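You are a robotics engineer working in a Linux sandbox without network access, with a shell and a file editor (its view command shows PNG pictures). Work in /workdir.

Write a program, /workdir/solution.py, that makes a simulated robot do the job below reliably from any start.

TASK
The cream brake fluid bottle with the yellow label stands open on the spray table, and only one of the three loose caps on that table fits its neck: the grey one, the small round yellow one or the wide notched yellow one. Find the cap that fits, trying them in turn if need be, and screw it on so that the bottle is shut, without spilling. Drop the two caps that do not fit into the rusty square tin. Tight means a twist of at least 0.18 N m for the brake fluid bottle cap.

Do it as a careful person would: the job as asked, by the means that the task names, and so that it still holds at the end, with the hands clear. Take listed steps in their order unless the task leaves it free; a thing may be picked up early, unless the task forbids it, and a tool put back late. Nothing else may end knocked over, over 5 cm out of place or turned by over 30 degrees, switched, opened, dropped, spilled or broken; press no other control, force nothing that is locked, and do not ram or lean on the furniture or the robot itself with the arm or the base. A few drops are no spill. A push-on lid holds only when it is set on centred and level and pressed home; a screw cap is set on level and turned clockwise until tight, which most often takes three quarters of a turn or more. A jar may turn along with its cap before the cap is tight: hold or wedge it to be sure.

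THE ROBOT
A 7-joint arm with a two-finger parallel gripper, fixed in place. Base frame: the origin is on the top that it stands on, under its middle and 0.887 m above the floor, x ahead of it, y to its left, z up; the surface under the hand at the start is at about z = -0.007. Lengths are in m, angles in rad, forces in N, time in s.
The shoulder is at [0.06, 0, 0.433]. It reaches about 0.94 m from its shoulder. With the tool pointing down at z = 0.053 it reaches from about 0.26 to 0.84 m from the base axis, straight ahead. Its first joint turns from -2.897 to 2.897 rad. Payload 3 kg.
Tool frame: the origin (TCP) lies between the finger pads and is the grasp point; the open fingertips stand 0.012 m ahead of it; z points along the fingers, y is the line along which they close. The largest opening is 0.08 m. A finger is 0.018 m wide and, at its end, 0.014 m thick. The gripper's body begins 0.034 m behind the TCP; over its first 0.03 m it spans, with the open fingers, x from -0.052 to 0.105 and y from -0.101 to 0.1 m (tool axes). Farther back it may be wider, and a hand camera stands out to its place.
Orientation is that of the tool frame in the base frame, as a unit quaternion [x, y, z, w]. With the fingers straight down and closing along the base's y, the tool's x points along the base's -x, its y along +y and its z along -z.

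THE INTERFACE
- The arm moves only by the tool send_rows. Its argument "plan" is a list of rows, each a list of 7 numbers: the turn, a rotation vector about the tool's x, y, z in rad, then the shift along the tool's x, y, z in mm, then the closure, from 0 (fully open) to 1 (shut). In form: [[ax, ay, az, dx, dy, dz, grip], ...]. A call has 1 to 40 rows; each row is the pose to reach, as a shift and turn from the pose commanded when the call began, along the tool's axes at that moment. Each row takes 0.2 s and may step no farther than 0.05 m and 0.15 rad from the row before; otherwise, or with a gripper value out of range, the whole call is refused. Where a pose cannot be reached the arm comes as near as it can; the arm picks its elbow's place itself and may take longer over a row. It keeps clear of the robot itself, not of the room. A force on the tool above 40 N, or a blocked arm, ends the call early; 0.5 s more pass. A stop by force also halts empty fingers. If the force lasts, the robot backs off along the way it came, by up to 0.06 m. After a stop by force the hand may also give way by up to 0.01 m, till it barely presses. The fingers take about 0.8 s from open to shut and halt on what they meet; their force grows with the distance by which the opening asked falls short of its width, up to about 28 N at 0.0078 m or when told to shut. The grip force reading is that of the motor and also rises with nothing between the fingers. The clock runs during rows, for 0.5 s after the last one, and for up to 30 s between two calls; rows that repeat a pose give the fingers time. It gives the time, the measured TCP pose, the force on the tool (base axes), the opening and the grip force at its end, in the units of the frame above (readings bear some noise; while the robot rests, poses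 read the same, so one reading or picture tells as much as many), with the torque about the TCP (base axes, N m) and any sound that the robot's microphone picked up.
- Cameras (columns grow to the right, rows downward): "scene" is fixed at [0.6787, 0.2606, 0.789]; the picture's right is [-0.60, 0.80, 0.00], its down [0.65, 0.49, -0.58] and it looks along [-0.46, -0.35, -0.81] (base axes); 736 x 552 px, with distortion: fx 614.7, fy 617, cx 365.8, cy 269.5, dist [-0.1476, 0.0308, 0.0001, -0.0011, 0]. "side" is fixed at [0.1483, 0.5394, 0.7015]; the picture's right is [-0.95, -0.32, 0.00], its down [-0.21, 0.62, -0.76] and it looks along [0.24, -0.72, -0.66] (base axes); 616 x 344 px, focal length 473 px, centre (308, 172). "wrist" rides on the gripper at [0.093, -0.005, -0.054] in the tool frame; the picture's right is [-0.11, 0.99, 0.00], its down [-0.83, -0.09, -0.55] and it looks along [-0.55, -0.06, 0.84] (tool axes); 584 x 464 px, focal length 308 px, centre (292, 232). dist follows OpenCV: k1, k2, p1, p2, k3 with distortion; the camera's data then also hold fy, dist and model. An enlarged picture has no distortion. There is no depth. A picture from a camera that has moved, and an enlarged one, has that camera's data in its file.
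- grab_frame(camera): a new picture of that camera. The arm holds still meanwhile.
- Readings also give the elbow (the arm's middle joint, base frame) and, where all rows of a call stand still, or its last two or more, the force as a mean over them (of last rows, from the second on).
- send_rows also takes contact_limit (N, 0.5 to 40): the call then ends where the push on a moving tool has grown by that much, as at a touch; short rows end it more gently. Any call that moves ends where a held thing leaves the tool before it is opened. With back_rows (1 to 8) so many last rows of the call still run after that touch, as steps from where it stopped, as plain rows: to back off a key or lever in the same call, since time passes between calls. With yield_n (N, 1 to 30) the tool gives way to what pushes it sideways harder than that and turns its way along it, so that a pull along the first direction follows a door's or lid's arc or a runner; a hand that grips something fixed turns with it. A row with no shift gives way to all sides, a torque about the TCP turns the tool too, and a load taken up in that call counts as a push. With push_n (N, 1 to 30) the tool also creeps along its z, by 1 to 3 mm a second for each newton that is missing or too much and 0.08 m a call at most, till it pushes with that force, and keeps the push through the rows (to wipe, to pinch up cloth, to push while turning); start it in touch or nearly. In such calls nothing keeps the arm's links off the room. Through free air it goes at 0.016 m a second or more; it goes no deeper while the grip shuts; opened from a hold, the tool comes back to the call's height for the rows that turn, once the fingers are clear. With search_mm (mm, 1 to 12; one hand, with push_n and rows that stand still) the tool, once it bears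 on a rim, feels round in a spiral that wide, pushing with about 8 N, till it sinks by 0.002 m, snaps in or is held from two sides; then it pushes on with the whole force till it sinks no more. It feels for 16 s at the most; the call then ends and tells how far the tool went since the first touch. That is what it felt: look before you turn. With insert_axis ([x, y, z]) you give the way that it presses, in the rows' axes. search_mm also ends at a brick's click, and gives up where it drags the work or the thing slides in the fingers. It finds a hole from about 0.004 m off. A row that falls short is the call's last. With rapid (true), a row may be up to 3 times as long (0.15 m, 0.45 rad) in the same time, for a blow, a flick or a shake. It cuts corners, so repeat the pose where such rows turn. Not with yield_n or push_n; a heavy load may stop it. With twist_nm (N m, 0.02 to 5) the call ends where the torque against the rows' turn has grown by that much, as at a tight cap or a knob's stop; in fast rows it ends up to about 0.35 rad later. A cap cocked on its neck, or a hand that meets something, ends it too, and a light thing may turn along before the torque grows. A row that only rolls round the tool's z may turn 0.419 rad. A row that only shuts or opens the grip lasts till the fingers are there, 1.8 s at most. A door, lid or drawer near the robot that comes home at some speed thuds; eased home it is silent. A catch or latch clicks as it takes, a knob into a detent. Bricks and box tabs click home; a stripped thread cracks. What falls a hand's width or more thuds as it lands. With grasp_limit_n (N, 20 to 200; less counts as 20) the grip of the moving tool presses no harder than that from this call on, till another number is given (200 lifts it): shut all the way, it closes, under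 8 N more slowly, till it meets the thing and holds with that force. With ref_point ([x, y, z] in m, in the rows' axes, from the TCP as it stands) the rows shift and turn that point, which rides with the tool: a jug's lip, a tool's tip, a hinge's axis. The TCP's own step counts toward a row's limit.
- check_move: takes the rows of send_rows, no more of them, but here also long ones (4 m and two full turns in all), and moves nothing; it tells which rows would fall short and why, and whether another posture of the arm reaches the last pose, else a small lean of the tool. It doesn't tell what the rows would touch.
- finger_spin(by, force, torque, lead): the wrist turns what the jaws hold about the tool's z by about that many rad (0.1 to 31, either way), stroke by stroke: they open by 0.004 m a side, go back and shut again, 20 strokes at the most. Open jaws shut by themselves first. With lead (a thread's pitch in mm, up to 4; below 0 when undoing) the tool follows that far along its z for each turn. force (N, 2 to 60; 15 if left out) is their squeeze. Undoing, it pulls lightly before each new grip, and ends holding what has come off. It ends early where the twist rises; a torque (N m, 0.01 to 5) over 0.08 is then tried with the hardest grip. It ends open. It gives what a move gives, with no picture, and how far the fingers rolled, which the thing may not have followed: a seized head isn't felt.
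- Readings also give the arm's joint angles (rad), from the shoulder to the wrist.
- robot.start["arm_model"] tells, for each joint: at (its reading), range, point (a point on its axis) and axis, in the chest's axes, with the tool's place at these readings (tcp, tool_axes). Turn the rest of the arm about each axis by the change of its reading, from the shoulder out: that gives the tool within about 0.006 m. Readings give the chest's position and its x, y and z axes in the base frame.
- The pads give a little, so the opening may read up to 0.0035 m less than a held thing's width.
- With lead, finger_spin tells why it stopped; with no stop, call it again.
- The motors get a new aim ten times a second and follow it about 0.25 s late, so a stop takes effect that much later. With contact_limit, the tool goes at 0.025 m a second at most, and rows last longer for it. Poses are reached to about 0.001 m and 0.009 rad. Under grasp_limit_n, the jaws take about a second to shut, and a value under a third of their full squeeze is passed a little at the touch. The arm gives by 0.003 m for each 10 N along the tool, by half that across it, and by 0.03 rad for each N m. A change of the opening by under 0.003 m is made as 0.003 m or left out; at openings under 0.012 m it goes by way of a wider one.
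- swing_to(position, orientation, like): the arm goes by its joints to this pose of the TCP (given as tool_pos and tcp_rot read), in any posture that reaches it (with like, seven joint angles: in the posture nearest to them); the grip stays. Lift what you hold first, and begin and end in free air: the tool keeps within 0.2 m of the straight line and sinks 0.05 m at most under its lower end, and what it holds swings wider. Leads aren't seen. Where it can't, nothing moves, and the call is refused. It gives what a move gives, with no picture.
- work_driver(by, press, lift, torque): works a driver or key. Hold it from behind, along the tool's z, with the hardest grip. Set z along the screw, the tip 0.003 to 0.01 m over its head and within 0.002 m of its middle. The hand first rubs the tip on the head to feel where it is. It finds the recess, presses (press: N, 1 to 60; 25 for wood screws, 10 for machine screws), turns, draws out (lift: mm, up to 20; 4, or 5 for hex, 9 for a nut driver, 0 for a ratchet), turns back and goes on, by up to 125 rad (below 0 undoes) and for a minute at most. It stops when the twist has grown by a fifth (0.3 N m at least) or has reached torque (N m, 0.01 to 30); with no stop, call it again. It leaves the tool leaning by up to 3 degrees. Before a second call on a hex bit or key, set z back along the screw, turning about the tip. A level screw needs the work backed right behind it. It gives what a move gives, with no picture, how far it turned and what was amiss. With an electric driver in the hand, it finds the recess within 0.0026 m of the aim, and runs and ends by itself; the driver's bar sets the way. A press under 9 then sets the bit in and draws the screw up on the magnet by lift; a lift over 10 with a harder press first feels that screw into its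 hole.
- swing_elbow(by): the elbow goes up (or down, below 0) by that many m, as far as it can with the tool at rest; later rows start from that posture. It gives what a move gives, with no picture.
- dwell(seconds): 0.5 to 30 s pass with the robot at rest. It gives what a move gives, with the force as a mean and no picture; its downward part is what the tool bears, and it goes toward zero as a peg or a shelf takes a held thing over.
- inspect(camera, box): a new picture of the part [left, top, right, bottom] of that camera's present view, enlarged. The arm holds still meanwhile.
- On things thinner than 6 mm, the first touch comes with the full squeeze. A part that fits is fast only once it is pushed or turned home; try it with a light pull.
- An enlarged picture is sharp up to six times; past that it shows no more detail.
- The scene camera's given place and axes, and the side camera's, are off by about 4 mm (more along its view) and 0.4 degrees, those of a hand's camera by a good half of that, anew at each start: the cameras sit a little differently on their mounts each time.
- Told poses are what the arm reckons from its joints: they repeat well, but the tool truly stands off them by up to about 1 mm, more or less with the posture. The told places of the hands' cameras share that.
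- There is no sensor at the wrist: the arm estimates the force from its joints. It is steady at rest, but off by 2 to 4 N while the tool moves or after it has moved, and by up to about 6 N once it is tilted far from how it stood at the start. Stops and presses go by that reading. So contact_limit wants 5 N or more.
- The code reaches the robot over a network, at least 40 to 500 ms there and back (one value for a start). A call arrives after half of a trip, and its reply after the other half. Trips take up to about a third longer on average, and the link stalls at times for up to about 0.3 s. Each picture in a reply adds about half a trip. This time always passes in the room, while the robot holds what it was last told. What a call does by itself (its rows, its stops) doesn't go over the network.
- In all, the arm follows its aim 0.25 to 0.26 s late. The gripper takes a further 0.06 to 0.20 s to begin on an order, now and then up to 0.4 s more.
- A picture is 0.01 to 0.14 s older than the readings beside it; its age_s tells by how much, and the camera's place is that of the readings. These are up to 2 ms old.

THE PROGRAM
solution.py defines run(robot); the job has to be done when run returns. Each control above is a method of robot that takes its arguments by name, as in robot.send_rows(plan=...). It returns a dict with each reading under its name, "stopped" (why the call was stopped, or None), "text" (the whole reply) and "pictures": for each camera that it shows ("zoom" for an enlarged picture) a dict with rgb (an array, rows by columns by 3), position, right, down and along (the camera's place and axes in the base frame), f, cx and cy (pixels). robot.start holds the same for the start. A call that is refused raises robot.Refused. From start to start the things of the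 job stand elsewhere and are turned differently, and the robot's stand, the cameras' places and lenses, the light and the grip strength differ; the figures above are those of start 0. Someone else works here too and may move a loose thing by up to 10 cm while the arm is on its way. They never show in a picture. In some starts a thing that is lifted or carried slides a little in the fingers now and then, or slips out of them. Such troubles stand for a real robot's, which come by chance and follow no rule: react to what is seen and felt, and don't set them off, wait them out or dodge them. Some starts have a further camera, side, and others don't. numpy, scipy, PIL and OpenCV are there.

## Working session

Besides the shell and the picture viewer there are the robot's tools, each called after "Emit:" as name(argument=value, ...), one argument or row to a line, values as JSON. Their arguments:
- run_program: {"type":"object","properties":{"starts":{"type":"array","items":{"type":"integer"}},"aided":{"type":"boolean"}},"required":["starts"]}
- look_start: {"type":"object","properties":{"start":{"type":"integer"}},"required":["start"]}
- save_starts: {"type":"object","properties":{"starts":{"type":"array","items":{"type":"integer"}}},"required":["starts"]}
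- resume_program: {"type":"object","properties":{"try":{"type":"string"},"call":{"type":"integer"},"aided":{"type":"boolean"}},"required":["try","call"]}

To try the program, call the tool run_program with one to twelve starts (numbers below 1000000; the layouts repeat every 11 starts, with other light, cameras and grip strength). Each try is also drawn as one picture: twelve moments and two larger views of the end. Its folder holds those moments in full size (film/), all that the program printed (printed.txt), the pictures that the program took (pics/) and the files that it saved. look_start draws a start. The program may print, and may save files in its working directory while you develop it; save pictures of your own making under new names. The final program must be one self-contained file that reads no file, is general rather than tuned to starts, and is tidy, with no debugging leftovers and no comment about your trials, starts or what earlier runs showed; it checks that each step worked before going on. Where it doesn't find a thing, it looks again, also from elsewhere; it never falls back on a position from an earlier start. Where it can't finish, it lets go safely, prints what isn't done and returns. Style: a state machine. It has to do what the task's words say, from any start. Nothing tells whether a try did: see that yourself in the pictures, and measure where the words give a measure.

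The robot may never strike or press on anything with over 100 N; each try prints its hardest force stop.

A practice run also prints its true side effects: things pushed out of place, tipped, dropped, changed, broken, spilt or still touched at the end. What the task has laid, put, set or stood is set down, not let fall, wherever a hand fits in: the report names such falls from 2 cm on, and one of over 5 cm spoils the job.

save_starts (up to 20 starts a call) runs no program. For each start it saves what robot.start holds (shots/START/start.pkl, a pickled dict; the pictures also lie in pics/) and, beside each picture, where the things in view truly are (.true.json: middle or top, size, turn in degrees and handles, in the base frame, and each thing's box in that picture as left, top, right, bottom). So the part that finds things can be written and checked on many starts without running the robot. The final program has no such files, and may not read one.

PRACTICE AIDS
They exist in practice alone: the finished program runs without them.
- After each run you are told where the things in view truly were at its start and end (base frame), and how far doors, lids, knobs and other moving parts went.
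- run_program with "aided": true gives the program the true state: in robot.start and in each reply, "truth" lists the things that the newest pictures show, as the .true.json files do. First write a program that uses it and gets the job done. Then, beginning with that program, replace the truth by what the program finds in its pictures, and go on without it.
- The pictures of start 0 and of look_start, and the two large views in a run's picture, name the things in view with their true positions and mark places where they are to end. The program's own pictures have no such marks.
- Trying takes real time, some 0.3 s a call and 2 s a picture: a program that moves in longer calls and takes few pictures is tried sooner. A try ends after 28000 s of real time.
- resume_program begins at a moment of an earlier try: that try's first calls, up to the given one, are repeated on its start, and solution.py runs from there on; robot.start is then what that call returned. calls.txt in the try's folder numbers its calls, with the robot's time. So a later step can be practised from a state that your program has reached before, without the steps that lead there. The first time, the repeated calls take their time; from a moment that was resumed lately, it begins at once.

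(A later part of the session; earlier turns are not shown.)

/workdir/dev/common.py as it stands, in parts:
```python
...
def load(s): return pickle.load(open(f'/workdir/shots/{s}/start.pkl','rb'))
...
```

```bash
cd /workdir && ls . src dev runs && for f in src/*.py; do echo "#### $f"; cat $f; done
```

```text
.:
dev
pics
runs
shots
solution.py
src
start0

dev:
common.py
ex1.py
ex2.py
ex3.py
ex4.py
ex5.py
ex6.py
ex7.py
ex8.py
exlib.py
lay.json
ll
mont.py
o.png
o1.py
o2.py
o3.py
o4.py
o5.py
ov.py
ov_scene0.png
ov_scene1.png
ov_side0.png
ov_side1.png
ov_wrist0.png
ov_wrist1.png
src.py
t1.py
t2.py
t3.py
t4.py
t5.py
t6.py

runs:
002_start8
003_start8
004_start7
005_start7
006_start7
007_start7
008_start7
009_start7
010_start3
013_start7
014_start7

src:
00_head.py
10_kin.py
11_shape.py
15_things.py
20_view.py
21_room.py
30_world.py
#### src/00_head.py
"""Cap the brake fluid bottle and drop the two other caps into the tin."""
import itertools
from dataclasses import dataclass

import cv2
import numpy as np
from scipy import ndimage
from scipy.optimize import least_squares
from scipy.spatial import cKDTree
from scipy.spatial.transform import Rotation

UP = np.array([0.0, 0.0, 1.0])
CUBE = np.array(list(itertools.product((-1.0, 1.0), repeat=3)))


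def unit(v):
    return v / np.maximum(np.linalg.norm(v, axis=-1, keepdims=True), 1e-12)


def dot(a, b):
    return np.sum(a * b, axis=-1)


def heading(angle):
    """Level unit vector(s) at this angle from the base's x."""
    return np.stack([np.cos(angle), np.sin(angle), np.zeros_like(angle, float)], axis=-1)


def ring(count):
    return heading(np.arange(count) * 2 * np.pi / count)


def turn(rotvec):
    return Rotation.from_rotvec(rotvec).as_matrix()


def rotvec(matrix):
    return Rotation.from_matrix(matrix).as_rotvec()


def hand_down(camera_side, lean=0.0, lean_to=0.0):
    """Tool axes with the fingers down and the camera on the given side, then leant over."""
    upright = turn(UP * camera_side) @ np.diag([1.0, -1.0, -1.0])
    return turn(heading(lean_to + np.pi / 2) * lean) @ upright

#### src/10_kin.py

# ---------------------------------------------------------------- the arm's kinematics and shape

SHOULDER = np.array([0.06, 0.0, 0.433])
UPPER_ARM, ELBOW_OFFSET, FOREARM, WRIST_OFFSET, HAND_LENGTH = 0.316, 0.0825, 0.384, 0.088, 0.207
JOINT_LOW = np.array([-2.862, -1.728, -2.862, 0.105, -2.862, -0.576, -3.648])
JOINT_HIGH = np.array([2.862, 1.728, 2.862, 3.025, 2.862, 3.124, 2.077])
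PLATE_CENTRE, PLATE_HALF = np.array([-0.021, 0.046, 0.085]), np.array([0.171, 0.174, 0.015])
POST = np.array([-0.163, 0.173, 0.1])


def link_frames(q):
    """Origins (n, 7, 3) and axes (n, 7, 3, 3) of the links; z is the joint's axis, the last is the tool."""
    q = np.atleast_2d(q)
    steps = [  # from one link to the next: offset, axes at a joint angle of zero
        (SHOULDER, np.eye(3)),
        ((0, 0, 0), [[1, 0, 0], [0, 0, 1], [0, -1, 0]]),
        ((0, -UPPER_ARM, 0), [[1, 0, 0], [0, 0, -1], [0, 1, 0]]),
        ((ELBOW_OFFSET, 0, 0), [[1, 0, 0], [0, 0, 1], [0, -1, 0]]),
        ((-ELBOW_OFFSET, -FOREARM, 0), [[1, 0, 0], [0, 0, -1], [0, 1, 0]]),
        ((0, 0, 0), [[1, 0, 0], [0, 0, 1], [0, -1, 0]]),
        ((-WRIST_OFFSET, -HAND_LENGTH, 0), [[1, 0, 0], [0, 0, -1], [0, 1, 0]]),
    ]
    origin, axes = np.zeros((len(q), 3)), np.broadcast_to(np.eye(3), (len(q), 3, 3))
    origins, frames = [], []
    for (offset, zero), angle in zip(steps, q.T):
        origin = origin + axes @ np.asarray(offset, float)
        x, y, z = np.moveaxis(axes @ np.asarray(zero, float), -1, 0)
        cos, sin = np.cos(angle)[:, None], np.sin(angle)[:, None]
        axes = np.stack([x * cos + y * sin, y * cos - x * sin, z], axis=-1)
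        origins.append(origin)
        frames.append(axes)
    return np.stack(origins, axis=1), np.stack(frames, axis=1)


def postures(place, axes, count=120):
    """All joint vectors (n, 7), sampled along the last joint's range, that put the tool at this pose."""
    def angle(a, b, axis):
        return np.arctan2(dot(np.cross(a, b), axis), dot(a, b))

    q7 = np.tile(np.linspace(JOINT_LOW[6], JOINT_HIGH[6], count), 4)
    side = np.repeat([1.0, -1.0, 1.0, -1.0], count)
    flip = np.repeat([1.0, 1.0, -1.0, -1.0], count)
    x6 = np.outer(np.cos(q7), axes[:, 0]) - np.outer(np.sin(q7), axes[:, 1])
    z6 = np.cross(axes[:, 2], x6)
    reach = place - HAND_LENGTH * axes[:, 2] + WRIST_OFFSET * x6 - SHOULDER
    span = np.linalg.norm(reach, axis=1)
    upper, lower = np.hypot(UPPER_ARM, ELBOW_OFFSET), np.hypot(FOREARM, ELBOW_OFFSET)
    with np.errstate(invalid="ignore", divide="ignore"):
        bend = np.arccos((span ** 2 + lower ** 2 - upper ** 2) / (2 * span * lower))
        bend += np.arctan2(ELBOW_OFFSET, FOREARM)
        ahead, across = reach @ axes[:, 2], -dot(reach, x6)
        q6 = np.arctan2(across, ahead) + side * np.arccos(span * np.cos(bend) / np.hypot(ahead, across))
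    z5 = np.outer(np.cos(q6), axes[:, 2]) - np.sin(q6)[:, None] * x6
    z4 = unit(np.cross(reach, z5))
    x4 = np.cross(z4, z5)
    elbow = reach - FOREARM * z5 + ELBOW_OFFSET * x4
    z3 = (UPPER_ARM * elbow - ELBOW_OFFSET * np.cross(z4, elbow)) / upper ** 2
    q1 = np.arctan2(flip * z3[:, 1], flip * z3[:, 0])
    q2 = flip * np.arccos(np.clip(z3[:, 2], -1, 1))
    q = np.stack([q1, q2, angle(heading(q1 + np.pi / 2), z4, z3), angle(z3, z5, z4), angle(z4, z6, z5),
                  (q6 + np.pi) % (2 * np.pi) - np.pi, q7], axis=1)
    return q[np.all((q >= JOINT_LOW) & (q <= JOINT_HIGH), axis=1)]


def follow(q, place, axes, steps):
    """Postures (steps, n, 7) of least joint travel as the tool goes straight from postures q to a pose."""
    q = np.atleast_2d(q)
    path = []
    for left in range(steps, 0, -1):
        origins, frames = link_frames(q)
        aim = origins[:, 6] + (place - origins[:, 6]) / left
        aim_axes = turn(rotvec(axes @ frames[:, 6].swapaxes(1, 2)) / left) @ frames[:, 6]
        for _ in range(2):
            spin = frames[..., 2]
            jacobian = np.concatenate([np.cross(spin, origins[:, 6:] - origins), spin], axis=2)
            error = np.hstack([aim - origins[:, 6], rotvec(aim_axes @ frames[:, 6].swapaxes(1, 2))])
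            gram = jacobian.swapaxes(1, 2) @ jacobian + 1e-5 * np.eye(6)
            q = q + (jacobian @ np.linalg.solve(gram, error[..., None]))[..., 0]
            origins, frames = link_frames(q)
        path.append(q)

#### src/11_shape.py

def balls(link, radius, xs, ys, zs):
    return [(link, x, y, z, radius) for x, y, z in itertools.product(xs, ys, zs)]


def rod(link, radius, start, end, count):
    return [(link, *centre, radius) for centre in np.linspace(start, end, count)]


def arm_shape(opening):
    """The arm and hand as balls (link, x, y, z, radius)."""
    camera = np.array([0.0925, 0.0, -0.065])
    housing = camera + 0.0075 * CUBE @ turn([0, 0.6, 0])
    pads = np.array([-1.0, 1.0]) * (opening / 2 + 0.007)
    knuckles = np.array([-1.0, 1.0]) * (opening / 2 + 0.018)
    return np.array(
        rod(0, 0.058, (0, 0, -0.19), (0, -0.02, -0.08), 4) + rod(0, 0.056, (0, -0.04, -0.04), (0, -0.075, 0), 3)
        + rod(1, 0.056, (0, 0, 0.075), (0, -0.04, 0.04), 3) + rod(1, 0.057, (0, -0.08, 0.02), (0, -0.19, 0), 4)
        + rod(2, 0.057, (0, 0, -0.1), (0.0825, 0.055, 0), 5)
        + rod(3, 0.057, (0, 0, -0.055), (-0.0825, -0.1, 0), 5)
        + rod(4, 0.055, (0, 0, -0.25), (0, 0.01, -0.21), 2) + rod(4, 0.04, (0, 0.05, -0.17), (0, 0.075, -0.13), 2)
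        + balls(4, 0.026, (-0.014, 0.014), (0.09,), (-0.11, -0.08, -0.05)) + balls(4, 0.05, (0,), (0.04, 0.08), (0,))
        + rod(5, 0.048, (0, 0, 0), (-0.088, 0.01, 0), 4) + balls(5, 0.047, (-0.088,), (-0.025, 0.04), (0,))
        + balls(6, 0.047, (0,), (0,), (-0.16, -0.135))
        + balls(6, 0.018, (-0.027, 0.027), (-0.015, 0.015), (-0.12,))
        + balls(6, 0.02, (-0.018, 0.018), (-0.05, -0.072), (-0.125,))
        + balls(6, 0.012, (0,), (0.06, 0.08, 0.095), (-0.108,))
        + balls(6, 0.025, (0,), np.linspace(-0.078, 0.078, 7), (-0.083,))
        + balls(6, 0.012, (-0.008, 0.008), np.linspace(-0.092, 0.092, 13), (-0.045,))
        + balls(6, 0.012, (-0.01, 0.01), (-0.092, 0.092), (-0.063,))
        + balls(6, 0.02, (-0.036,), (0,), (-0.063,))
        + balls(6, 0.002, (-0.051,), (-0.015, 0, 0.015), (-0.045, -0.079))
        + rod(6, 0.008, (0.035, 0, -0.09), camera, 6) + [(6, *corner, 0.006) for corner in housing]
        + balls(6, 0.011, (0,), knuckles, (-0.026,)) + balls(6, 0.01, (0,), (pads + knuckles) / 2, (-0.012,))
        + balls(6, 0.003, (-0.007, 0.007), np.r_[pads - 0.004, pads + 0.004], (-0.003, 0.009)))


def box_gap(points, centre, half, yaw=0.0):
    """Signed distance from points to an upright box."""
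    over = np.abs((points - centre) @ turn(UP * yaw)) - half
    return np.linalg.norm(np.maximum(over, 0), axis=-1) + np.minimum(over.max(axis=-1), 0)


def column_gap(points, centre, radius, top):
    """Signed distance from points to an upright cylinder that reaches up to top."""
    out = np.hypot(points[..., 0] - centre[0], points[..., 1] - centre[1]) - radius
    above = points[..., 2] - top
    return np.hypot(np.maximum(out, 0), np.maximum(above, 0)) + np.minimum(np.maximum(out, above), 0)


def stand_gap(points):
    """Distance to the robot's own plate, pedestal, base and camera post."""
    flare = np.interp(points[..., 2], (0.15, 0.25), (0.092, 0.075))
    return np.minimum.reduce([
        box_gap(points, PLATE_CENTRE, PLATE_HALF),
        column_gap(points, SHOULDER, flare, 0.25),
        box_gap(points, (0.0, 0.0, 0.12), (0.09, 0.09, 0.04)),
        column_gap(points, (0.0, 0.0), 0.11, 0.07),
        column_gap(points, POST, 0.03, 1.3)])


def ball_centres(q, shape):
    """Where the balls of a shape are (n, balls, 3) at postures q."""
    origins, frames = link_frames(q)
    link = shape[:, 0].astype(int)
    return origins[:, link] + np.einsum("nbij,bj->nbi", frames[:, link], shape[:, 1:4])

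#### src/15_things.py

# ---------------------------------------------------------------- the things of the job

BOTTLE, TIN = "bottle", "tin"
SMALL, NOTCHED, GREY = CAPS = ("small yellow cap", "notched yellow cap", "grey cap")
ROUGH_SIZE = {BOTTLE: (0.032, 0.145), TIN: (0.062, 0.125),      # half width and height, a first guess for the fits
              SMALL: (0.017, 0.014), NOTCHED: (0.026, 0.020), GREY: (0.026, 0.014)}


@dataclass
class Thing:
    kind: str
    foot: np.ndarray
    radius: float
    height: float
    yaw: float = 0.0

    @property
    def top(self):
        return self.foot + self.height * UP

    def gap(self, points):
        if self.kind == TIN:
            return box_gap(points, self.foot, (self.radius, self.radius, self.height), self.yaw)
        if self.kind == BOTTLE:
            return np.minimum(column_gap(points, self.foot, self.radius, self.foot[2] + 0.78 * self.height),
                              column_gap(points, self.foot, 0.7 * self.radius, self.top[2]))
        return column_gap(points, self.foot, self.radius, self.top[2])

    def hull(self, spare=0.003):
        rim = np.sqrt(2) * heading(self.yaw + np.pi * np.arange(0.25, 2, 0.5)) if self.kind == TIN else ring(16)
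        tiers = ((0, 1), (0.68, 1), (1, 0.47)) if self.kind == BOTTLE else ((0, 1), (1, 1))
        return np.vstack([self.foot + up * self.height * UP + (wide * self.radius + spare) * rim for up, wide in tiers])

#### src/20_view.py

# ---------------------------------------------------------------- pictures

LIGHT, RED, YELLOW = 0, 1, 2


class View:
    """A picture as log brightness, redness and yellowness; the last two hardly change in shadow.

    The robot, which is white and grey, gives the colour balance and is then blanked out.
    """

    def __init__(self, picture, q, opening, on_hand, white=None):
        self.place = np.array(picture["position"], float)
        self.axes = np.array([picture["right"], picture["down"], picture["along"]], float)
        self.focal = np.array([picture["f"], picture.get("fy") or picture["f"]], float)
        self.middle = np.array([picture["cx"], picture["cy"]], float) - 0.5
        self.lens = picture.get("dist")
        self.on_hand = on_hand
        self.tool_axes = link_frames(q)[1][0, 6]
        self.rgb = cv2.GaussianBlur(np.asarray(picture["rgb"], np.float32), (0, 0), 0.9)
        red, green, blue = np.moveaxis(np.log(self.rgb + 3), -1, 0)
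        self.tones = np.dstack([green, red - green, green - blue])
        robot = self.cover(robot_hulls(q, opening, on_hand))
        self.white = np.median(self.tones[robot], axis=0) * (0, 1, 1) if white is None else white
        self.tones -= self.white.astype(np.float32)
        self.tones[robot] = np.nan

    def project(self, points):
        """Pixels of points; those behind the camera or far out of its field land outside the picture."""
        x, y, depth = np.moveaxis((points - self.place) @ self.axes.T, -1, 0)
        x, y = x / np.maximum(depth, 1e-3), y / np.maximum(depth, 1e-3)
        if self.lens is not None:
            k1, k2, p1, p2, k3 = self.lens
            r2 = np.minimum(x * x + y * y, 1.2)
            gain, xy = 1 + r2 * (k1 + r2 * (k2 + r2 * k3)), np.clip(x * y, -1, 1)
            x, y = (x * gain + 2 * p1 * xy + p2 * (r2 + 2 * np.minimum(x * x, 1)),
                    y * gain + 2 * p2 * xy + p1 * (r2 + 2 * np.minimum(y * y, 1)))
        return np.stack([x, y], axis=-1) * self.focal + self.middle

    def cover(self, hulls):
        """Mask of the pixels that these convex bodies cover."""
        mask = np.zeros(self.rgb.shape[:2], np.uint8)
        for hull in hulls:
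            hull = hull[(hull - self.place) @ self.axes[2] > 0.01]
            if len(hull) > 2:
                cv2.fillConvexPoly(mask, cv2.convexHull(np.round(self.project(hull)).astype(np.int32)), 1)
        return mask > 0

    def read(self, pixels, image=None):
        """Values at these pixels; NaN where the picture ends or shows the robot."""
        image = self.tones if image is None else image
        flat = pixels.reshape(-1, 2).clip(-9, 9999).astype(np.float32)
        rows = np.resize(flat, (len(flat) // 256 + 1, 256, 2))
        values = cv2.remap(image, rows, None, cv2.INTER_LINEAR, borderValue=(np.nan,) * 3)
        return values.reshape(-1, 3)[:len(flat)].reshape(*pixels.shape[:-1], 3)

    def at(self, points):
        return self.read(self.project(points))


def robot_hulls(q, opening, from_hand):
    """Point clouds whose convex hulls cover the robot in a picture."""
    shape = arm_shape(opening)
    if from_hand:
        shape = shape[shape[:, 0] < 6]
    globe = np.vstack([unit(CUBE), ring(8), np.roll(ring(8), 1, axis=1), np.roll(ring(8), 2, axis=1)])
    hulls = [centre + 1.1 * radius * globe for centre, radius in zip(ball_centres(q, shape)[0], shape[:, 4])]
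    origins, frames = link_frames(q)
    for side in (-1, 1):
        pad = (0, side * (opening / 2 + 0.007), 0.003) + CUBE * (0.012, 0.010, 0.012)
        root = (0, side * (opening / 2 + 0.02), -0.03) + CUBE * (0.014, 0.011, 0.008)
        hulls.append(origins[0, 6] + np.vstack([pad, root]) @ frames[0, 6].T)
    foot = np.vstack([SHOULDER * (1, 1, 0) + 0.1 * UP + 0.08 * ring(12), (-0.01, 0, 0.13) + CUBE * (0.09, 0.09, 0.03),
                      SHOULDER - 0.18 * UP + 0.06 * ring(12)])
    post = [POST + height * UP + CUBE * (0.028, 0.028, 0.05) for height in np.arange(0.05, 1.1, 0.1)]
    return hulls + post + [foot, PLATE_CENTRE + CUBE * (PLATE_HALF + 0.003)]


def grid(middle, reach, step):
    """Level square of points (rows along y, columns along x) about a middle."""
    ticks = np.arange(-round(reach / step), round(reach / step) + 1) * step
    x, y = np.meshgrid(ticks, ticks)
    return np.dstack([x, y, np.zeros_like(x)]) + middle


def seen_mean(values, axis, least=1e-9):
    """Mean of the values that are not NaN, as if there were at least so many of them."""
    seen = np.isfinite(values)
    return np.where(seen, values, 0).sum(axis) / np.maximum(seen.sum(axis), least)

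#### src/21_room.py

def ramp(value, zero, one):
    return np.clip((value - zero) / (one - zero), 0, 1)


def find_borders(views, level):
    """Straight lines where the warm table top gives way to grey, as (outward normal, distance).

    The longest is taken for the wall; others are sought square to it, where furniture may stand.
    """
    step, near = 0.01, 0.2
    blurred = [cv2.blur(view.tones, (3, 3)) for view in views]
    out, along = np.meshgrid(np.arange(near, 1.0, step), np.arange(-1.0, 1.0, step), indexing="ij")

    def longest(angle, least):
        points = out[..., None] * heading(angle) + along[..., None] * heading(angle + np.pi / 2) + level * UP
        tones = np.array([view.read(view.project(points), image) for view, image in zip(views, blurred)])
        inner, outer = tones[:, :-3], tones[:, 3:]
        edge = (ramp(inner[..., RED] - outer[..., RED], 0.02, 0.08) * ramp(outer[..., RED], 0.08, 0.04)
                * ramp(inner[..., RED], 0.45, 0.35) * ramp(outer[..., YELLOW], 0.16, 0.1))
        lengths = ndimage.uniform_filter1d(seen_mean(edge, 0).sum(axis=1) * step, 3)
        distances = out[:-3, 0] + 1.5 * step
        best = np.argmax(lengths * (distances > least))
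        return lengths[best], angle, distances[best]

    _, angle, _ = max(longest(a, 0.4) for a in np.radians(np.arange(0, 360, 2.0)))
    length, angle, distance = max(longest(angle + a, 0.4) for a in np.radians(np.arange(-1.5, 2, 0.5)))
    if length < 0.2:
        return []
    sides = [longest(angle + quarter, 0.24) for quarter in (np.pi / 2, -np.pi / 2)]
    return [(heading(angle), distance)] + [(heading(a), d) for length, a, d in sides if length > 0.17]

#### src/30_world.py

# ---------------------------------------------------------------- free space and plans

OPEN = 0.08
TRAVEL_HEIGHT = 0.215


class World:
    """What is known of the table and all that stands on it."""

    def __init__(self):
        self.level = 0.0
        self.borders = []
        self.things = {}
        self.clutter = np.zeros((0, 3))

    def gaps(self, points, without=None):
        """Distance of points from the robot's stand, the room and the things, less what each of them needs."""
        gaps = [stand_gap(points) - 0.002]
        height = points[..., 2] - self.level
        for normal, distance in self.borders:
            gap = distance - points @ normal - 0.025
            if distance > 0.4:      # a wall, which may carry ducts and shelves higher up
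                gaps.append(gap - np.interp(height, (0.38, 0.45, 0.68, 0.75), (0, 0.04, 0.04, 0.15)))
            else:                   # furniture beside the robot
                gaps.append(np.maximum(gap, height - 0.45))
        for kind, thing in self.things.items():
            if kind != without:
                gaps.append(thing.gap(points) - {BOTTLE: 0.01, TIN: 0.006}.get(kind, 0.002))
        return np.minimum.reduce(gaps)

    def clutter_gap(self, points):
        """Distance of points from the low things that are no part of the job."""
        if not len(self.clutter):
            return np.ones(points.shape[:-1])
        level_gap = cKDTree(self.clutter[:, :2]).query(points[..., :2], distance_upper_bound=0.1)[0]
        return np.maximum(np.minimum(level_gap, 0.1) - 0.003, points[..., 2] - self.level - 0.038)

    def clearance(self, q, opening, without=None):
        """Least room about the whole arm at postures q; below zero where it meets something or a joint's end."""
        q = np.atleast_2d(q)
        shape = arm_shape(opening)
        link, radius = shape[:, 0], shape[:, 4]
        centres = ball_centres(q, shape)
        body, far = link < 2, link > 3
        around = (self.gaps(centres[:, ~body], without) - radius[~body]).min(axis=1)
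        far &= radius > 0.0055
        apart = np.linalg.norm(centres[:, body, None] - centres[:, None, far], axis=-1)
        own = (apart - radius[body, None] - radius[far]).min(axis=(1, 2)) - 0.015
        low = (centres[..., 2] - radius).min(axis=1) < self.level - 0.002
        strained = np.any((q < JOINT_LOW + 0.005) | (q > JOINT_HIGH + 0.001), axis=1) | (q[:, 5] > 2.1)
        return np.where(low | strained, -1.0, np.minimum(around, own))


def awkwardness(q, q_now):
    """Cost of a posture: the way there, a dropped elbow, a twisted forearm, joints near their ends."""
    slack = np.minimum(q - JOINT_LOW, JOINT_HIGH - q).min(axis=-1)
    way = np.abs(q - q_now) @ (0.3, 0.3, 0.3, 0.2, 0.2, 0.2, 0.05)
    return way + q[..., 2] ** 2 + 0.1 * q[..., 4] ** 2 + 2 * ramp(slack, 0.15, 0.0)


def trace(q, poses):
    """The postures (steps, n, 7) that the arm takes from q along straight ways through these poses."""
    path = np.atleast_2d(q)[None]
    for place, axes in poses:
        origins, frames = link_frames(path[-1, 0])
        way = max(np.linalg.norm(place - origins[0, 6]) / 0.015, np.linalg.norm(rotvec(axes @ frames[0, 6].T)) / 0.12)
        path = np.concatenate([path, follow(path[-1], place, axes, int(way) + 1)])
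    return path


def entry_posture(world, q_now, poses, opening, without=None):
    """The best posture at the first pose from which the arm gets through all of them, with its cost; or None."""
    q = postures(*poses[-1])
    q = q[np.abs(q[:, 2]) < 1.5]
    q = q[world.clearance(q, opening, without) > 0] if len(q) else q
    if not len(q):
        return None
    path = trace(q[::len(q) // 24 + 1], poses[-2::-1])
    room = world.clearance(path.reshape(-1, 7), opening, without).reshape(path.shape[:2])
    slack = np.minimum(path - JOINT_LOW, JOINT_HIGH - path).min(axis=(0, 2))
    jerk = np.abs(np.diff(path, axis=0, prepend=path[:1])).max(axis=(0, 2))
    cost = awkwardness(path, q_now).mean(axis=0) + ramp(room, 0.03, 0).mean(axis=0) + 3 * jerk
    cost[(room.min(axis=0) <= 0) | (slack < 0.02) | (jerk > 0.35)] = np.inf
    return (path[-1, cost.argmin()], cost.min()) if np.isfinite(cost.min()) else None


def joint_route(world, start, goal, opening, shun=None):
    """Postures to swing through from start to goal, clear of all; shun is a thing not to carry a cap over."""
    def fault(route):
        q = np.vstack([np.linspace(a, b, int(np.abs(b - a).max() / 0.06) + 2) for a, b in zip(route, route[1:])])
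        room = world.clearance(q, opening)
        tool = link_frames(q)[0][:, 6]
        lack = min(0.025, 0.8 * room[0], 0.8 * room[-1], room[0] - 0.001) - room.min()
        dip = min(tool[0, 2], tool[-1, 2], world.level + TRAVEL_HEIGHT) - 0.015 - tool[:, 2].min()
        over = np.mean(shun.gap(tool * (1, 1, 0) + shun.foot[2] * UP) < 0.03) if shun else 0
        return max(lack, dip, 0), np.linalg.norm(np.diff(q, axis=0), axis=1).sum() + 10 * over

    best = [start, goal]
    least = fault(best)
    dice = np.random.default_rng(0)
    for spread in (0.15, 0.3, 0.5):
        if least[0] == 0 and least[1] < np.linalg.norm(goal - start) + 4 * spread - 0.59:
            break
        for _ in range(25):
            bulge = dice.normal(0, spread, 7) + dice.normal(0, spread / 3, (2, 7))
            route = [start, *(np.linspace(start, goal, 5)[[1, 3]] + bulge * (0.3, 1, 0.5, 1, 0.5, 1, 0.2)), goal]
            best, least = min((best, least), (route, fault(route)), key=lambda pair: pair[1])
    return best[1:] if least[0] < 0.012 else None


@dataclass
class Grasp:
    """A way to a cap: down from high to hover, where the camera sees it, and on until the fingers flank it."""
    axes: np.ndarray
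    offset: np.ndarray      # of the TCP from the cap's foot
    back: np.ndarray        # from the grasp to the hover pose
    rise: np.ndarray        # from the hover pose to the high one
    opening: float
    lean: float
    entry: np.ndarray = None

    def poses(self, cap):
        place = cap.foot + self.offset
        return [(place + self.back + self.rise, self.axes), (place + self.back, self.axes), (place, self.axes)]

    @property
    def central(self):
        return np.linalg.norm(self.offset[:2]) < 0.005


def hand_room(world, cap, places, axes, opening):
    """Room about the hand alone at these poses: from what it must not touch, and from the clutter."""
    hand = arm_shape(opening)
    hand = hand[hand[:, 0] == 6]
    centres = places[..., None, :] + np.einsum("...ij,bj->...bi", axes, hand[:, 1:4])
    return ((world.gaps(centres, cap.kind) - hand[:, 4]).min(axis=-1),
            (world.clutter_gap(centres) - hand[:, 4]).min(axis=-1))


def grasps(world, q_now, cap, upright=False, central=False):
    """The grasps that the arm can make on a cap, the best first.

    In a tight spot the hand leans about the line of its fingers, or pinches the cap short of its middle.
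    """
    opening = min(OPEN, 2 * cap.radius + 0.016)
    leans = np.radians([0] if upright else [0, 5, -5, 10, -10, 15, -15, 20, -20, 25, -25, 30, 35, 40, 45, 50])
    side, lean, short = np.array(list(itertools.product(
        np.radians(np.arange(0, 360, 7.5)), leans, [0] if central else [0, 0.004, 0.009, 0.014, 0.019]))).T
    axes = turn(heading(side - np.pi / 2) * lean[:, None]) @ turn(np.outer(side, UP)) @ hand_down(0.0)
    tip = 0.012 * np.cos(lean) + 0.009 * np.abs(np.sin(lean))
    offset = np.outer(tip + np.where(np.abs(lean) < 0.3, 0.0025, 0.001), UP)
    offset -= heading(side) * (short * np.sign(lean))[:, None]
    room, tidy = hand_room(world, cap, cap.foot + offset, axes, opening)
    outward = unit((cap.foot - SHOULDER) * (1, 1, 0))
    cost = (1.5 * np.abs(lean) + 0.3 * (lean != 0) + 200 * short + 3 * (short > 0.005) + 2 * ramp(room, 0.015, 0)
            + 0.5 * ramp(room, 0.05, 0) + 3 * ramp(tidy, 0.006, -0.004) + 0.1 * heading(side) @ outward)
    for index in [i for i in np.argsort(cost) if room[i] > 0][:150]:
        away = -heading(side[index]) * np.sign(lean[index])
        for back, out in itertools.product((-axes[index][:, 2], unit(UP + 2 * away), UP)[:3 if lean[index] else 1],
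                                           (0.0, 0.05, 0.1)):
            rise = (TRAVEL_HEIGHT - offset[index, 2] - 0.06 * back[2]) * UP + out * outward
            grasp = Grasp(axes[index], offset[index], 0.06 * back, rise, opening, lean[index])
            high, hover, low = (place for place, _ in grasp.poses(cap))
            way = np.vstack([np.linspace(low, hover, 8), np.linspace(hover, high, 12)])
            if hand_room(world, cap, way, grasp.axes, opening)[0].min() < min(0.6 * room[index], 0.008):
                continue
            found = entry_posture(world, q_now, grasp.poses(cap), opening, cap.kind)
            if found:
                grasp.entry = found[0]
                yield grasp
                break
```

```bash
cd /workdir && for f in dev/common.py dev/src.py dev/exlib.py dev/mont.py dev/ll dev/t6.py; do echo "#### $f"; cat $f; done
```

```text
#### dev/common.py
import pickle, json, glob, numpy as np, cv2
def load(s): return pickle.load(open(f'/workdir/shots/{s}/start.pkl','rb'))
def truth(s):
    T={}
    for f in glob.glob(f'/workdir/shots/{s}/pics/*.true.json'):
        for t in json.load(open(f))['things']: T.setdefault(t['name'],t)
    return T
def project(p,X):
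    X=np.asarray(X,float)-p['position']
    z=X@np.array(p['along']); x=X@np.array(p['right'])/z; y=X@np.array(p['down'])/z
    if 'dist' in p and p['dist'] is not None:
        k1,k2,p1,p2,k3=p['dist']; r2=x*x+y*y; g=1+k1*r2+k2*r2**2+k3*r2**3
        x,y=x*g+2*p1*x*y+p2*(r2+2*x*x), y*g+p1*(r2+2*y*y)+2*p2*x*y
    return np.stack([p['f']*x+p['cx'],p.get('fy',p['f'])*y+p['cy']],-1)
def ortho(p,z,x0,x1,y0,y1,res):
    xs=np.arange(x0,x1,res); ys=np.arange(y1,y0,-res)
    X,Y=np.meshgrid(xs,ys)
    uv=project(p,np.stack([X,Y,np.full_like(X,z)],-1)).astype(np.float32)
    return cv2.remap(p['rgb'][...,::-1].copy(),uv[...,0],uv[...,1],cv2.INTER_CUBIC)
def loadpic(path):
    p=json.load(open(path[:-4]+'.json')); p={k:(np.array(v) if isinstance(v,list) else v) for k,v in p.items()}
    p['rgb']=cv2.imread(path)[...,::-1].copy(); return p
LAY={int(k):v for k,v in json.load(open('/workdir/dev/lay.json')).items()}
WALL={0:(-46,.57),1:(88.5,.6),2:(-92,.6),3:(-4.5,.61),4:(-1.5,.6),5:(-39.5,.585),6:(-47,.6),7:(-88,.52),8:(-5,.535),9:(-41,.605),10:(-49,.59)}
#### dev/src.py
import glob
for _f in sorted(glob.glob('/workdir/src/*.py')): exec(compile(open(_f).read(),_f,'exec'))
np.set_printoptions(precision=4,suppress=True,linewidth=200)
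NAMES={'brake fluid bottle':BOTTLE,'rusty brush tin':TIN,'brake fluid bottle cap':SMALL,'oil filler cap':NOTCHED,'reservoir cap':GREY}
def true_world(T,wall):
    w=World(); w.level=T['brake fluid bottle']['foot_top_z'][0]; w.borders=[(heading(np.radians(wall[0])),wall[1])]
    cl=[]
    for n,t in T.items():
        if n in NAMES: w.things[NAMES[n]]=Thing(NAMES[n],np.r_[t['centre'][:2],w.level],t['size'][0]/2,t['size'][2],np.radians(t['yaw']))
        elif 'corners' in t:
            c=np.array(t['corners']); cl+=[c[0]+a*(c[1]-c[0])+b*(c[3]-c[0]) for a in np.linspace(0,1,12) for b in np.linspace(0,1,12)]
    w.clutter=np.array(cl).reshape(-1,3)
    return w
#### dev/exlib.py
import numpy as np, cv2, pickle, time
from scipy.spatial.transform import Rotation as Rot

def down(yaw, tilt=0.0, lean_dir=0.0):
    """tool x points along heading yaw+pi at tilt 0; hand leans toward lean_dir by tilt"""
    R = Rot.from_euler('z', yaw).as_matrix() @ np.diag([-1., 1., -1.])
    ax = np.array([-np.sin(lean_dir), np.cos(lean_dir), 0])
    return Rot.from_rotvec(ax * tilt).as_matrix() @ R

class Arm:
    def __init__(s, robot):
        s.robot = robot; s.take(robot.start); s.grip = 0.0; s.log=[]
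    def take(s, r):
        s.last = r
        if 'tool_pos' in r:
            s.p = np.array(r['tool_pos']); s.R = Rot.from_quat(r['tcp_rot']).as_matrix()
        return r
    def row(s, p, R, g):
        return [*map(float,Rot.from_matrix(s.R.T @ R).as_rotvec()), *map(float,1000 * s.R.T @ (np.array(p) - s.p)), float(g)]
    def move(s, p, R=None, step=0.04, astep=0.13, hold=0, **kw):
        R = s.R if R is None else R
        p=np.array(p,float)
        rv = Rot.from_matrix(s.R.T @ R).as_rotvec(); d = s.R.T @ (p - s.p) * 1000
        n = int(max(1, np.ceil(np.linalg.norm(d) / 1000 / step), np.ceil(np.linalg.norm(rv) / astep)))
        n=min(n,40-hold)
        rows = [[*map(float,rv * k / n), *map(float,d * k / n), s.grip] for k in range(1, n + 1)]
        rows += [rows[-1]]*hold
        return s.take(s.robot.send_rows(plan=rows, **kw))
    def jaws(s, g, **kw):
        s.grip = float(g)
        return s.take(s.robot.send_rows(plan=[[0,0,0,0,0,0,s.grip]], **kw))
    def check(s, p, R):
        return s.robot.check_move(plan=[s.row(p, R, s.grip)])
    def pic(s, cam='wrist'):
        r = s.robot.grab_frame(camera=cam); return r['pictures'][cam]
    def roll(s, ang, step=0.4, **kw):
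        n=int(np.ceil(abs(ang)/step))
        return s.take(s.robot.send_rows(plan=[[0,0,ang*i/n,0,0,0,s.grip] for i in range(1,n+1)], **kw))
_LOG=open('log.txt','w')
def log(*a):
    print(*a,file=_LOG,flush=True)
def short(r):
    return ' | '.join(l for l in r['text'].split('\n') if not l.startswith(('chest','elbow','joints allow','tcp_rot','joint ang','gripper_f'))).replace('wrist_torque','T').replace('tool_pos','p').replace('force:','F')+' q7 %.3f'%r.get('joint angles',[0])[-1]
def tr(robot):
    r=robot.grab_frame(camera='side'); log('     ',[(t['centre'],t.get('yaw'),t.get('tilt')) for t in r['truth'] if 'brake' in t['name']])
#### dev/mont.py
import sys,cv2,numpy as np
out,cols,w=sys.argv[1],int(sys.argv[2]),int(sys.argv[3])
ims=[]
for f in sys.argv[4:]:
    im=cv2.imread(f); h=int(w*0.795); s=min(w/im.shape[1],h/im.shape[0]); im=cv2.resize(im,None,fx=s,fy=s,interpolation=cv2.INTER_AREA)
    c=np.zeros((h,w,3),np.uint8); c[:im.shape[0],:im.shape[1]]=im[:h,:w]; cv2.putText(c,f.split('/')[-1][:-4],(3,14),0,0.5,(0,255,0),1); ims.append(c)
while len(ims)%cols: ims.append(np.zeros_like(ims[0]))
cv2.imwrite(out,np.vstack([np.hstack(ims[i:i+cols]) for i in range(0,len(ims),cols)]))
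#### dev/ll
#!/bin/bash
sed 's/| mean F [^|]*//; s/clock: [^|]*|//' $(ls -d /workdir/runs/*/ | tail -1)log.txt
#### dev/t6.py
from src import *
from common import *
import time
for lay in range(11):
    w=true_world(LAY[lay],WALL[lay]); q=np.array(load(lay)['joint angles'])
    for k in (SMALL,NOTCHED,GREY):
        t=time.time(); cap=w.things[k]; g=next(grasps(w,q,cap,k==SMALL,k==SMALL),None)
        if g is None: print(lay,k,'NONE'); continue
        t1=time.time(); r=joint_route(w,q,g.entry,g.opening)
        print(lay,k[:5],'side %.0f lean %.0f'%(np.degrees(np.arctan2(g.axes[1,0],g.axes[0,0])),np.degrees(g.lean)),g.offset,g.back.round(2),g.rise.round(2),g.entry.round(1),np.round(hand_room(w,cap,cap.foot+g.offset,g.axes,g.opening),3),'%.1fs'%(t1-t),r and len(r),'%.1fs'%(time.time()-t1))
        del w.things[k]; q=g.entry
```

View /workdir/start0/pics/000_scene.png

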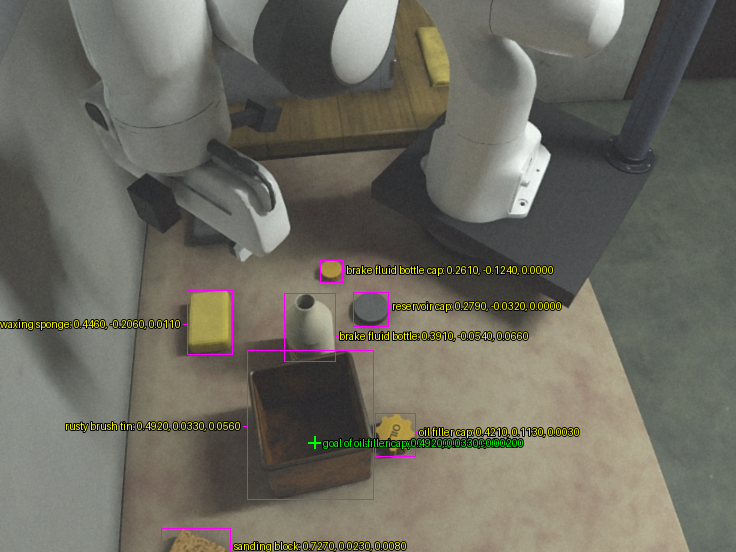

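```bash
cd /workdir && python3 dev/mont.py dev/o.png 4 450 $(for s in 0 1 2 3 4 5 6 7 8 9 10; do ls shots/$s/pics/*scene.png; done) && cat dev/lay.json | python3 -c "
import json,sys
L=json.load(sys.stdin)
for k,v in L.items():
    print(k, {n[:14]:(round(t['centre'][0],2),round(t['centre'][1],2)) for n,t in v.items() if n!='brake fluid bottle cap'}, 'SM', v['brake fluid bottle cap']['centre'][:2])
"; ls shots/0 shots/0/pics; ls runs/014_start7
```

```text
0 {'brake fluid bo': (0.39, -0.05), 'reservoir cap': (0.28, -0.03), 'rusty brush ti': (0.49, 0.03), 'oil filler cap': (0.42, 0.11), 'waxing sponge': (0.45, -0.21), 'sanding block': (0.73, 0.02), 'primer foam pa': (0.3, -0.34)} SM [0.261, -0.124]
1 {'brake fluid bo': (0.42, 0.24), 'reservoir cap': (0.33, 0.28), 'rusty brush ti': (0.03, 0.31), 'oil filler cap': (0.25, 0.21), 'waxing sponge': (0.18, 0.48), 'primer foam pa': (0.38, 0.47), 'sanding block': (-0.05, 0.52)} SM [0.424, 0.382]
2 {'brake fluid bo': (0.19, -0.23), 'reservoir cap': (0.02, -0.22), 'rusty brush ti': (0.44, -0.32), 'oil filler cap': (0.37, -0.04), 'waxing sponge': (0.16, -0.49), 'primer foam pa': (-0.04, -0.48)} SM [0.027, -0.349]
3 {'brake fluid bo': (0.34, 0.09), 'reservoir cap': (0.19, -0.02), 'rusty brush ti': (0.18, 0.34), 'oil filler cap': (0.32, 0.2), 'primer foam pa': (0.48, -0.05), 'waxing sponge': (0.5, 0.15), 'sanding block': (0.5, 0.39)} SM [0.273, -0.014]
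4 {'brake fluid bo': (0.38, 0.27), 'reservoir cap': (0.16, 0.19), 'rusty brush ti': (0.21, 0.53), 'oil filler cap': (0.23, 0.32), 'primer foam pa': (0.48, 0.0), 'waxing sponge': (0.49, 0.2)} SM [0.302, 0.158]
5 {'brake fluid bo': (0.48, -0.05), 'reservoir cap': (0.33, -0.01), 'rusty brush ti': (0.35, 0.13), 'oil filler cap': (0.48, 0.25), 'primer foam pa': (0.37, -0.3), 'waxing sponge': (0.5, -0.14)} SM [0.38, -0.062]
6 {'brake fluid bo': (0.34, -0.15), 'reservoir cap': (0.21, -0.2), 'rusty brush ti': (0.54, 0.0), 'oil filler cap': (0.36, 0.07), 'primer foam pa': (0.34, -0.34), 'waxing sponge': (0.49, -0.2), 'sanding block': (0.61, -0.11)} SM [0.324, -0.253]
7 {'brake fluid bo': (0.45, -0.28), 'reservoir cap': (0.28, -0.15), 'rusty brush ti': (0.49, -0.02), 'oil filler cap': (0.29, 0.04), 'waxing sponge': (0.24, -0.41)} SM [0.301, -0.254]
8 {'brake fluid bo': (0.09, 0.32), 'reservoir cap': (0.16, 0.04), 'rusty brush ti': (0.26, 0.35), 'oil filler cap': (0.16, 0.49), 'primer foam pa': (0.42, -0.0), 'waxing sponge': (0.44, 0.2), 'sanding block': (0.4, 0.34)} SM [0.281, 0.006]
9 {'brake fluid bo': (0.55, 0.06), 'reservoir cap': (0.27, -0.07), 'rusty brush ti': (0.39, 0.16), 'oil filler cap': (0.27, 0.05), 'waxing sponge': (0.5, -0.16), 'primer foam pa': (0.37, -0.31), 'sanding block': (0.7, 0.05)} SM [0.318, -0.213]
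10 {'brake fluid bo': (0.48, 0.02), 'reservoir cap': (0.24, -0.12), 'rusty brush ti': (0.43, 0.18), 'oil filler cap': (0.36, 0.06), 'freshly painte': (0.57, 0.53), 'waxing sponge': (0.49, -0.22), 'primer foam pa': (0.34, -0.35)} SM [0.242, -0.203]
shots/0:
pics
start.pkl

shots/0/pics:
000_scene.json
000_scene.png
000_scene.true.json
000_side.json
000_side.png
000_side.true.json
000_wrist.json
000_wrist.png
000_wrist.true.json
calls.txt
film
film.png
log.txt
pics
printed.txt
solution.py
```

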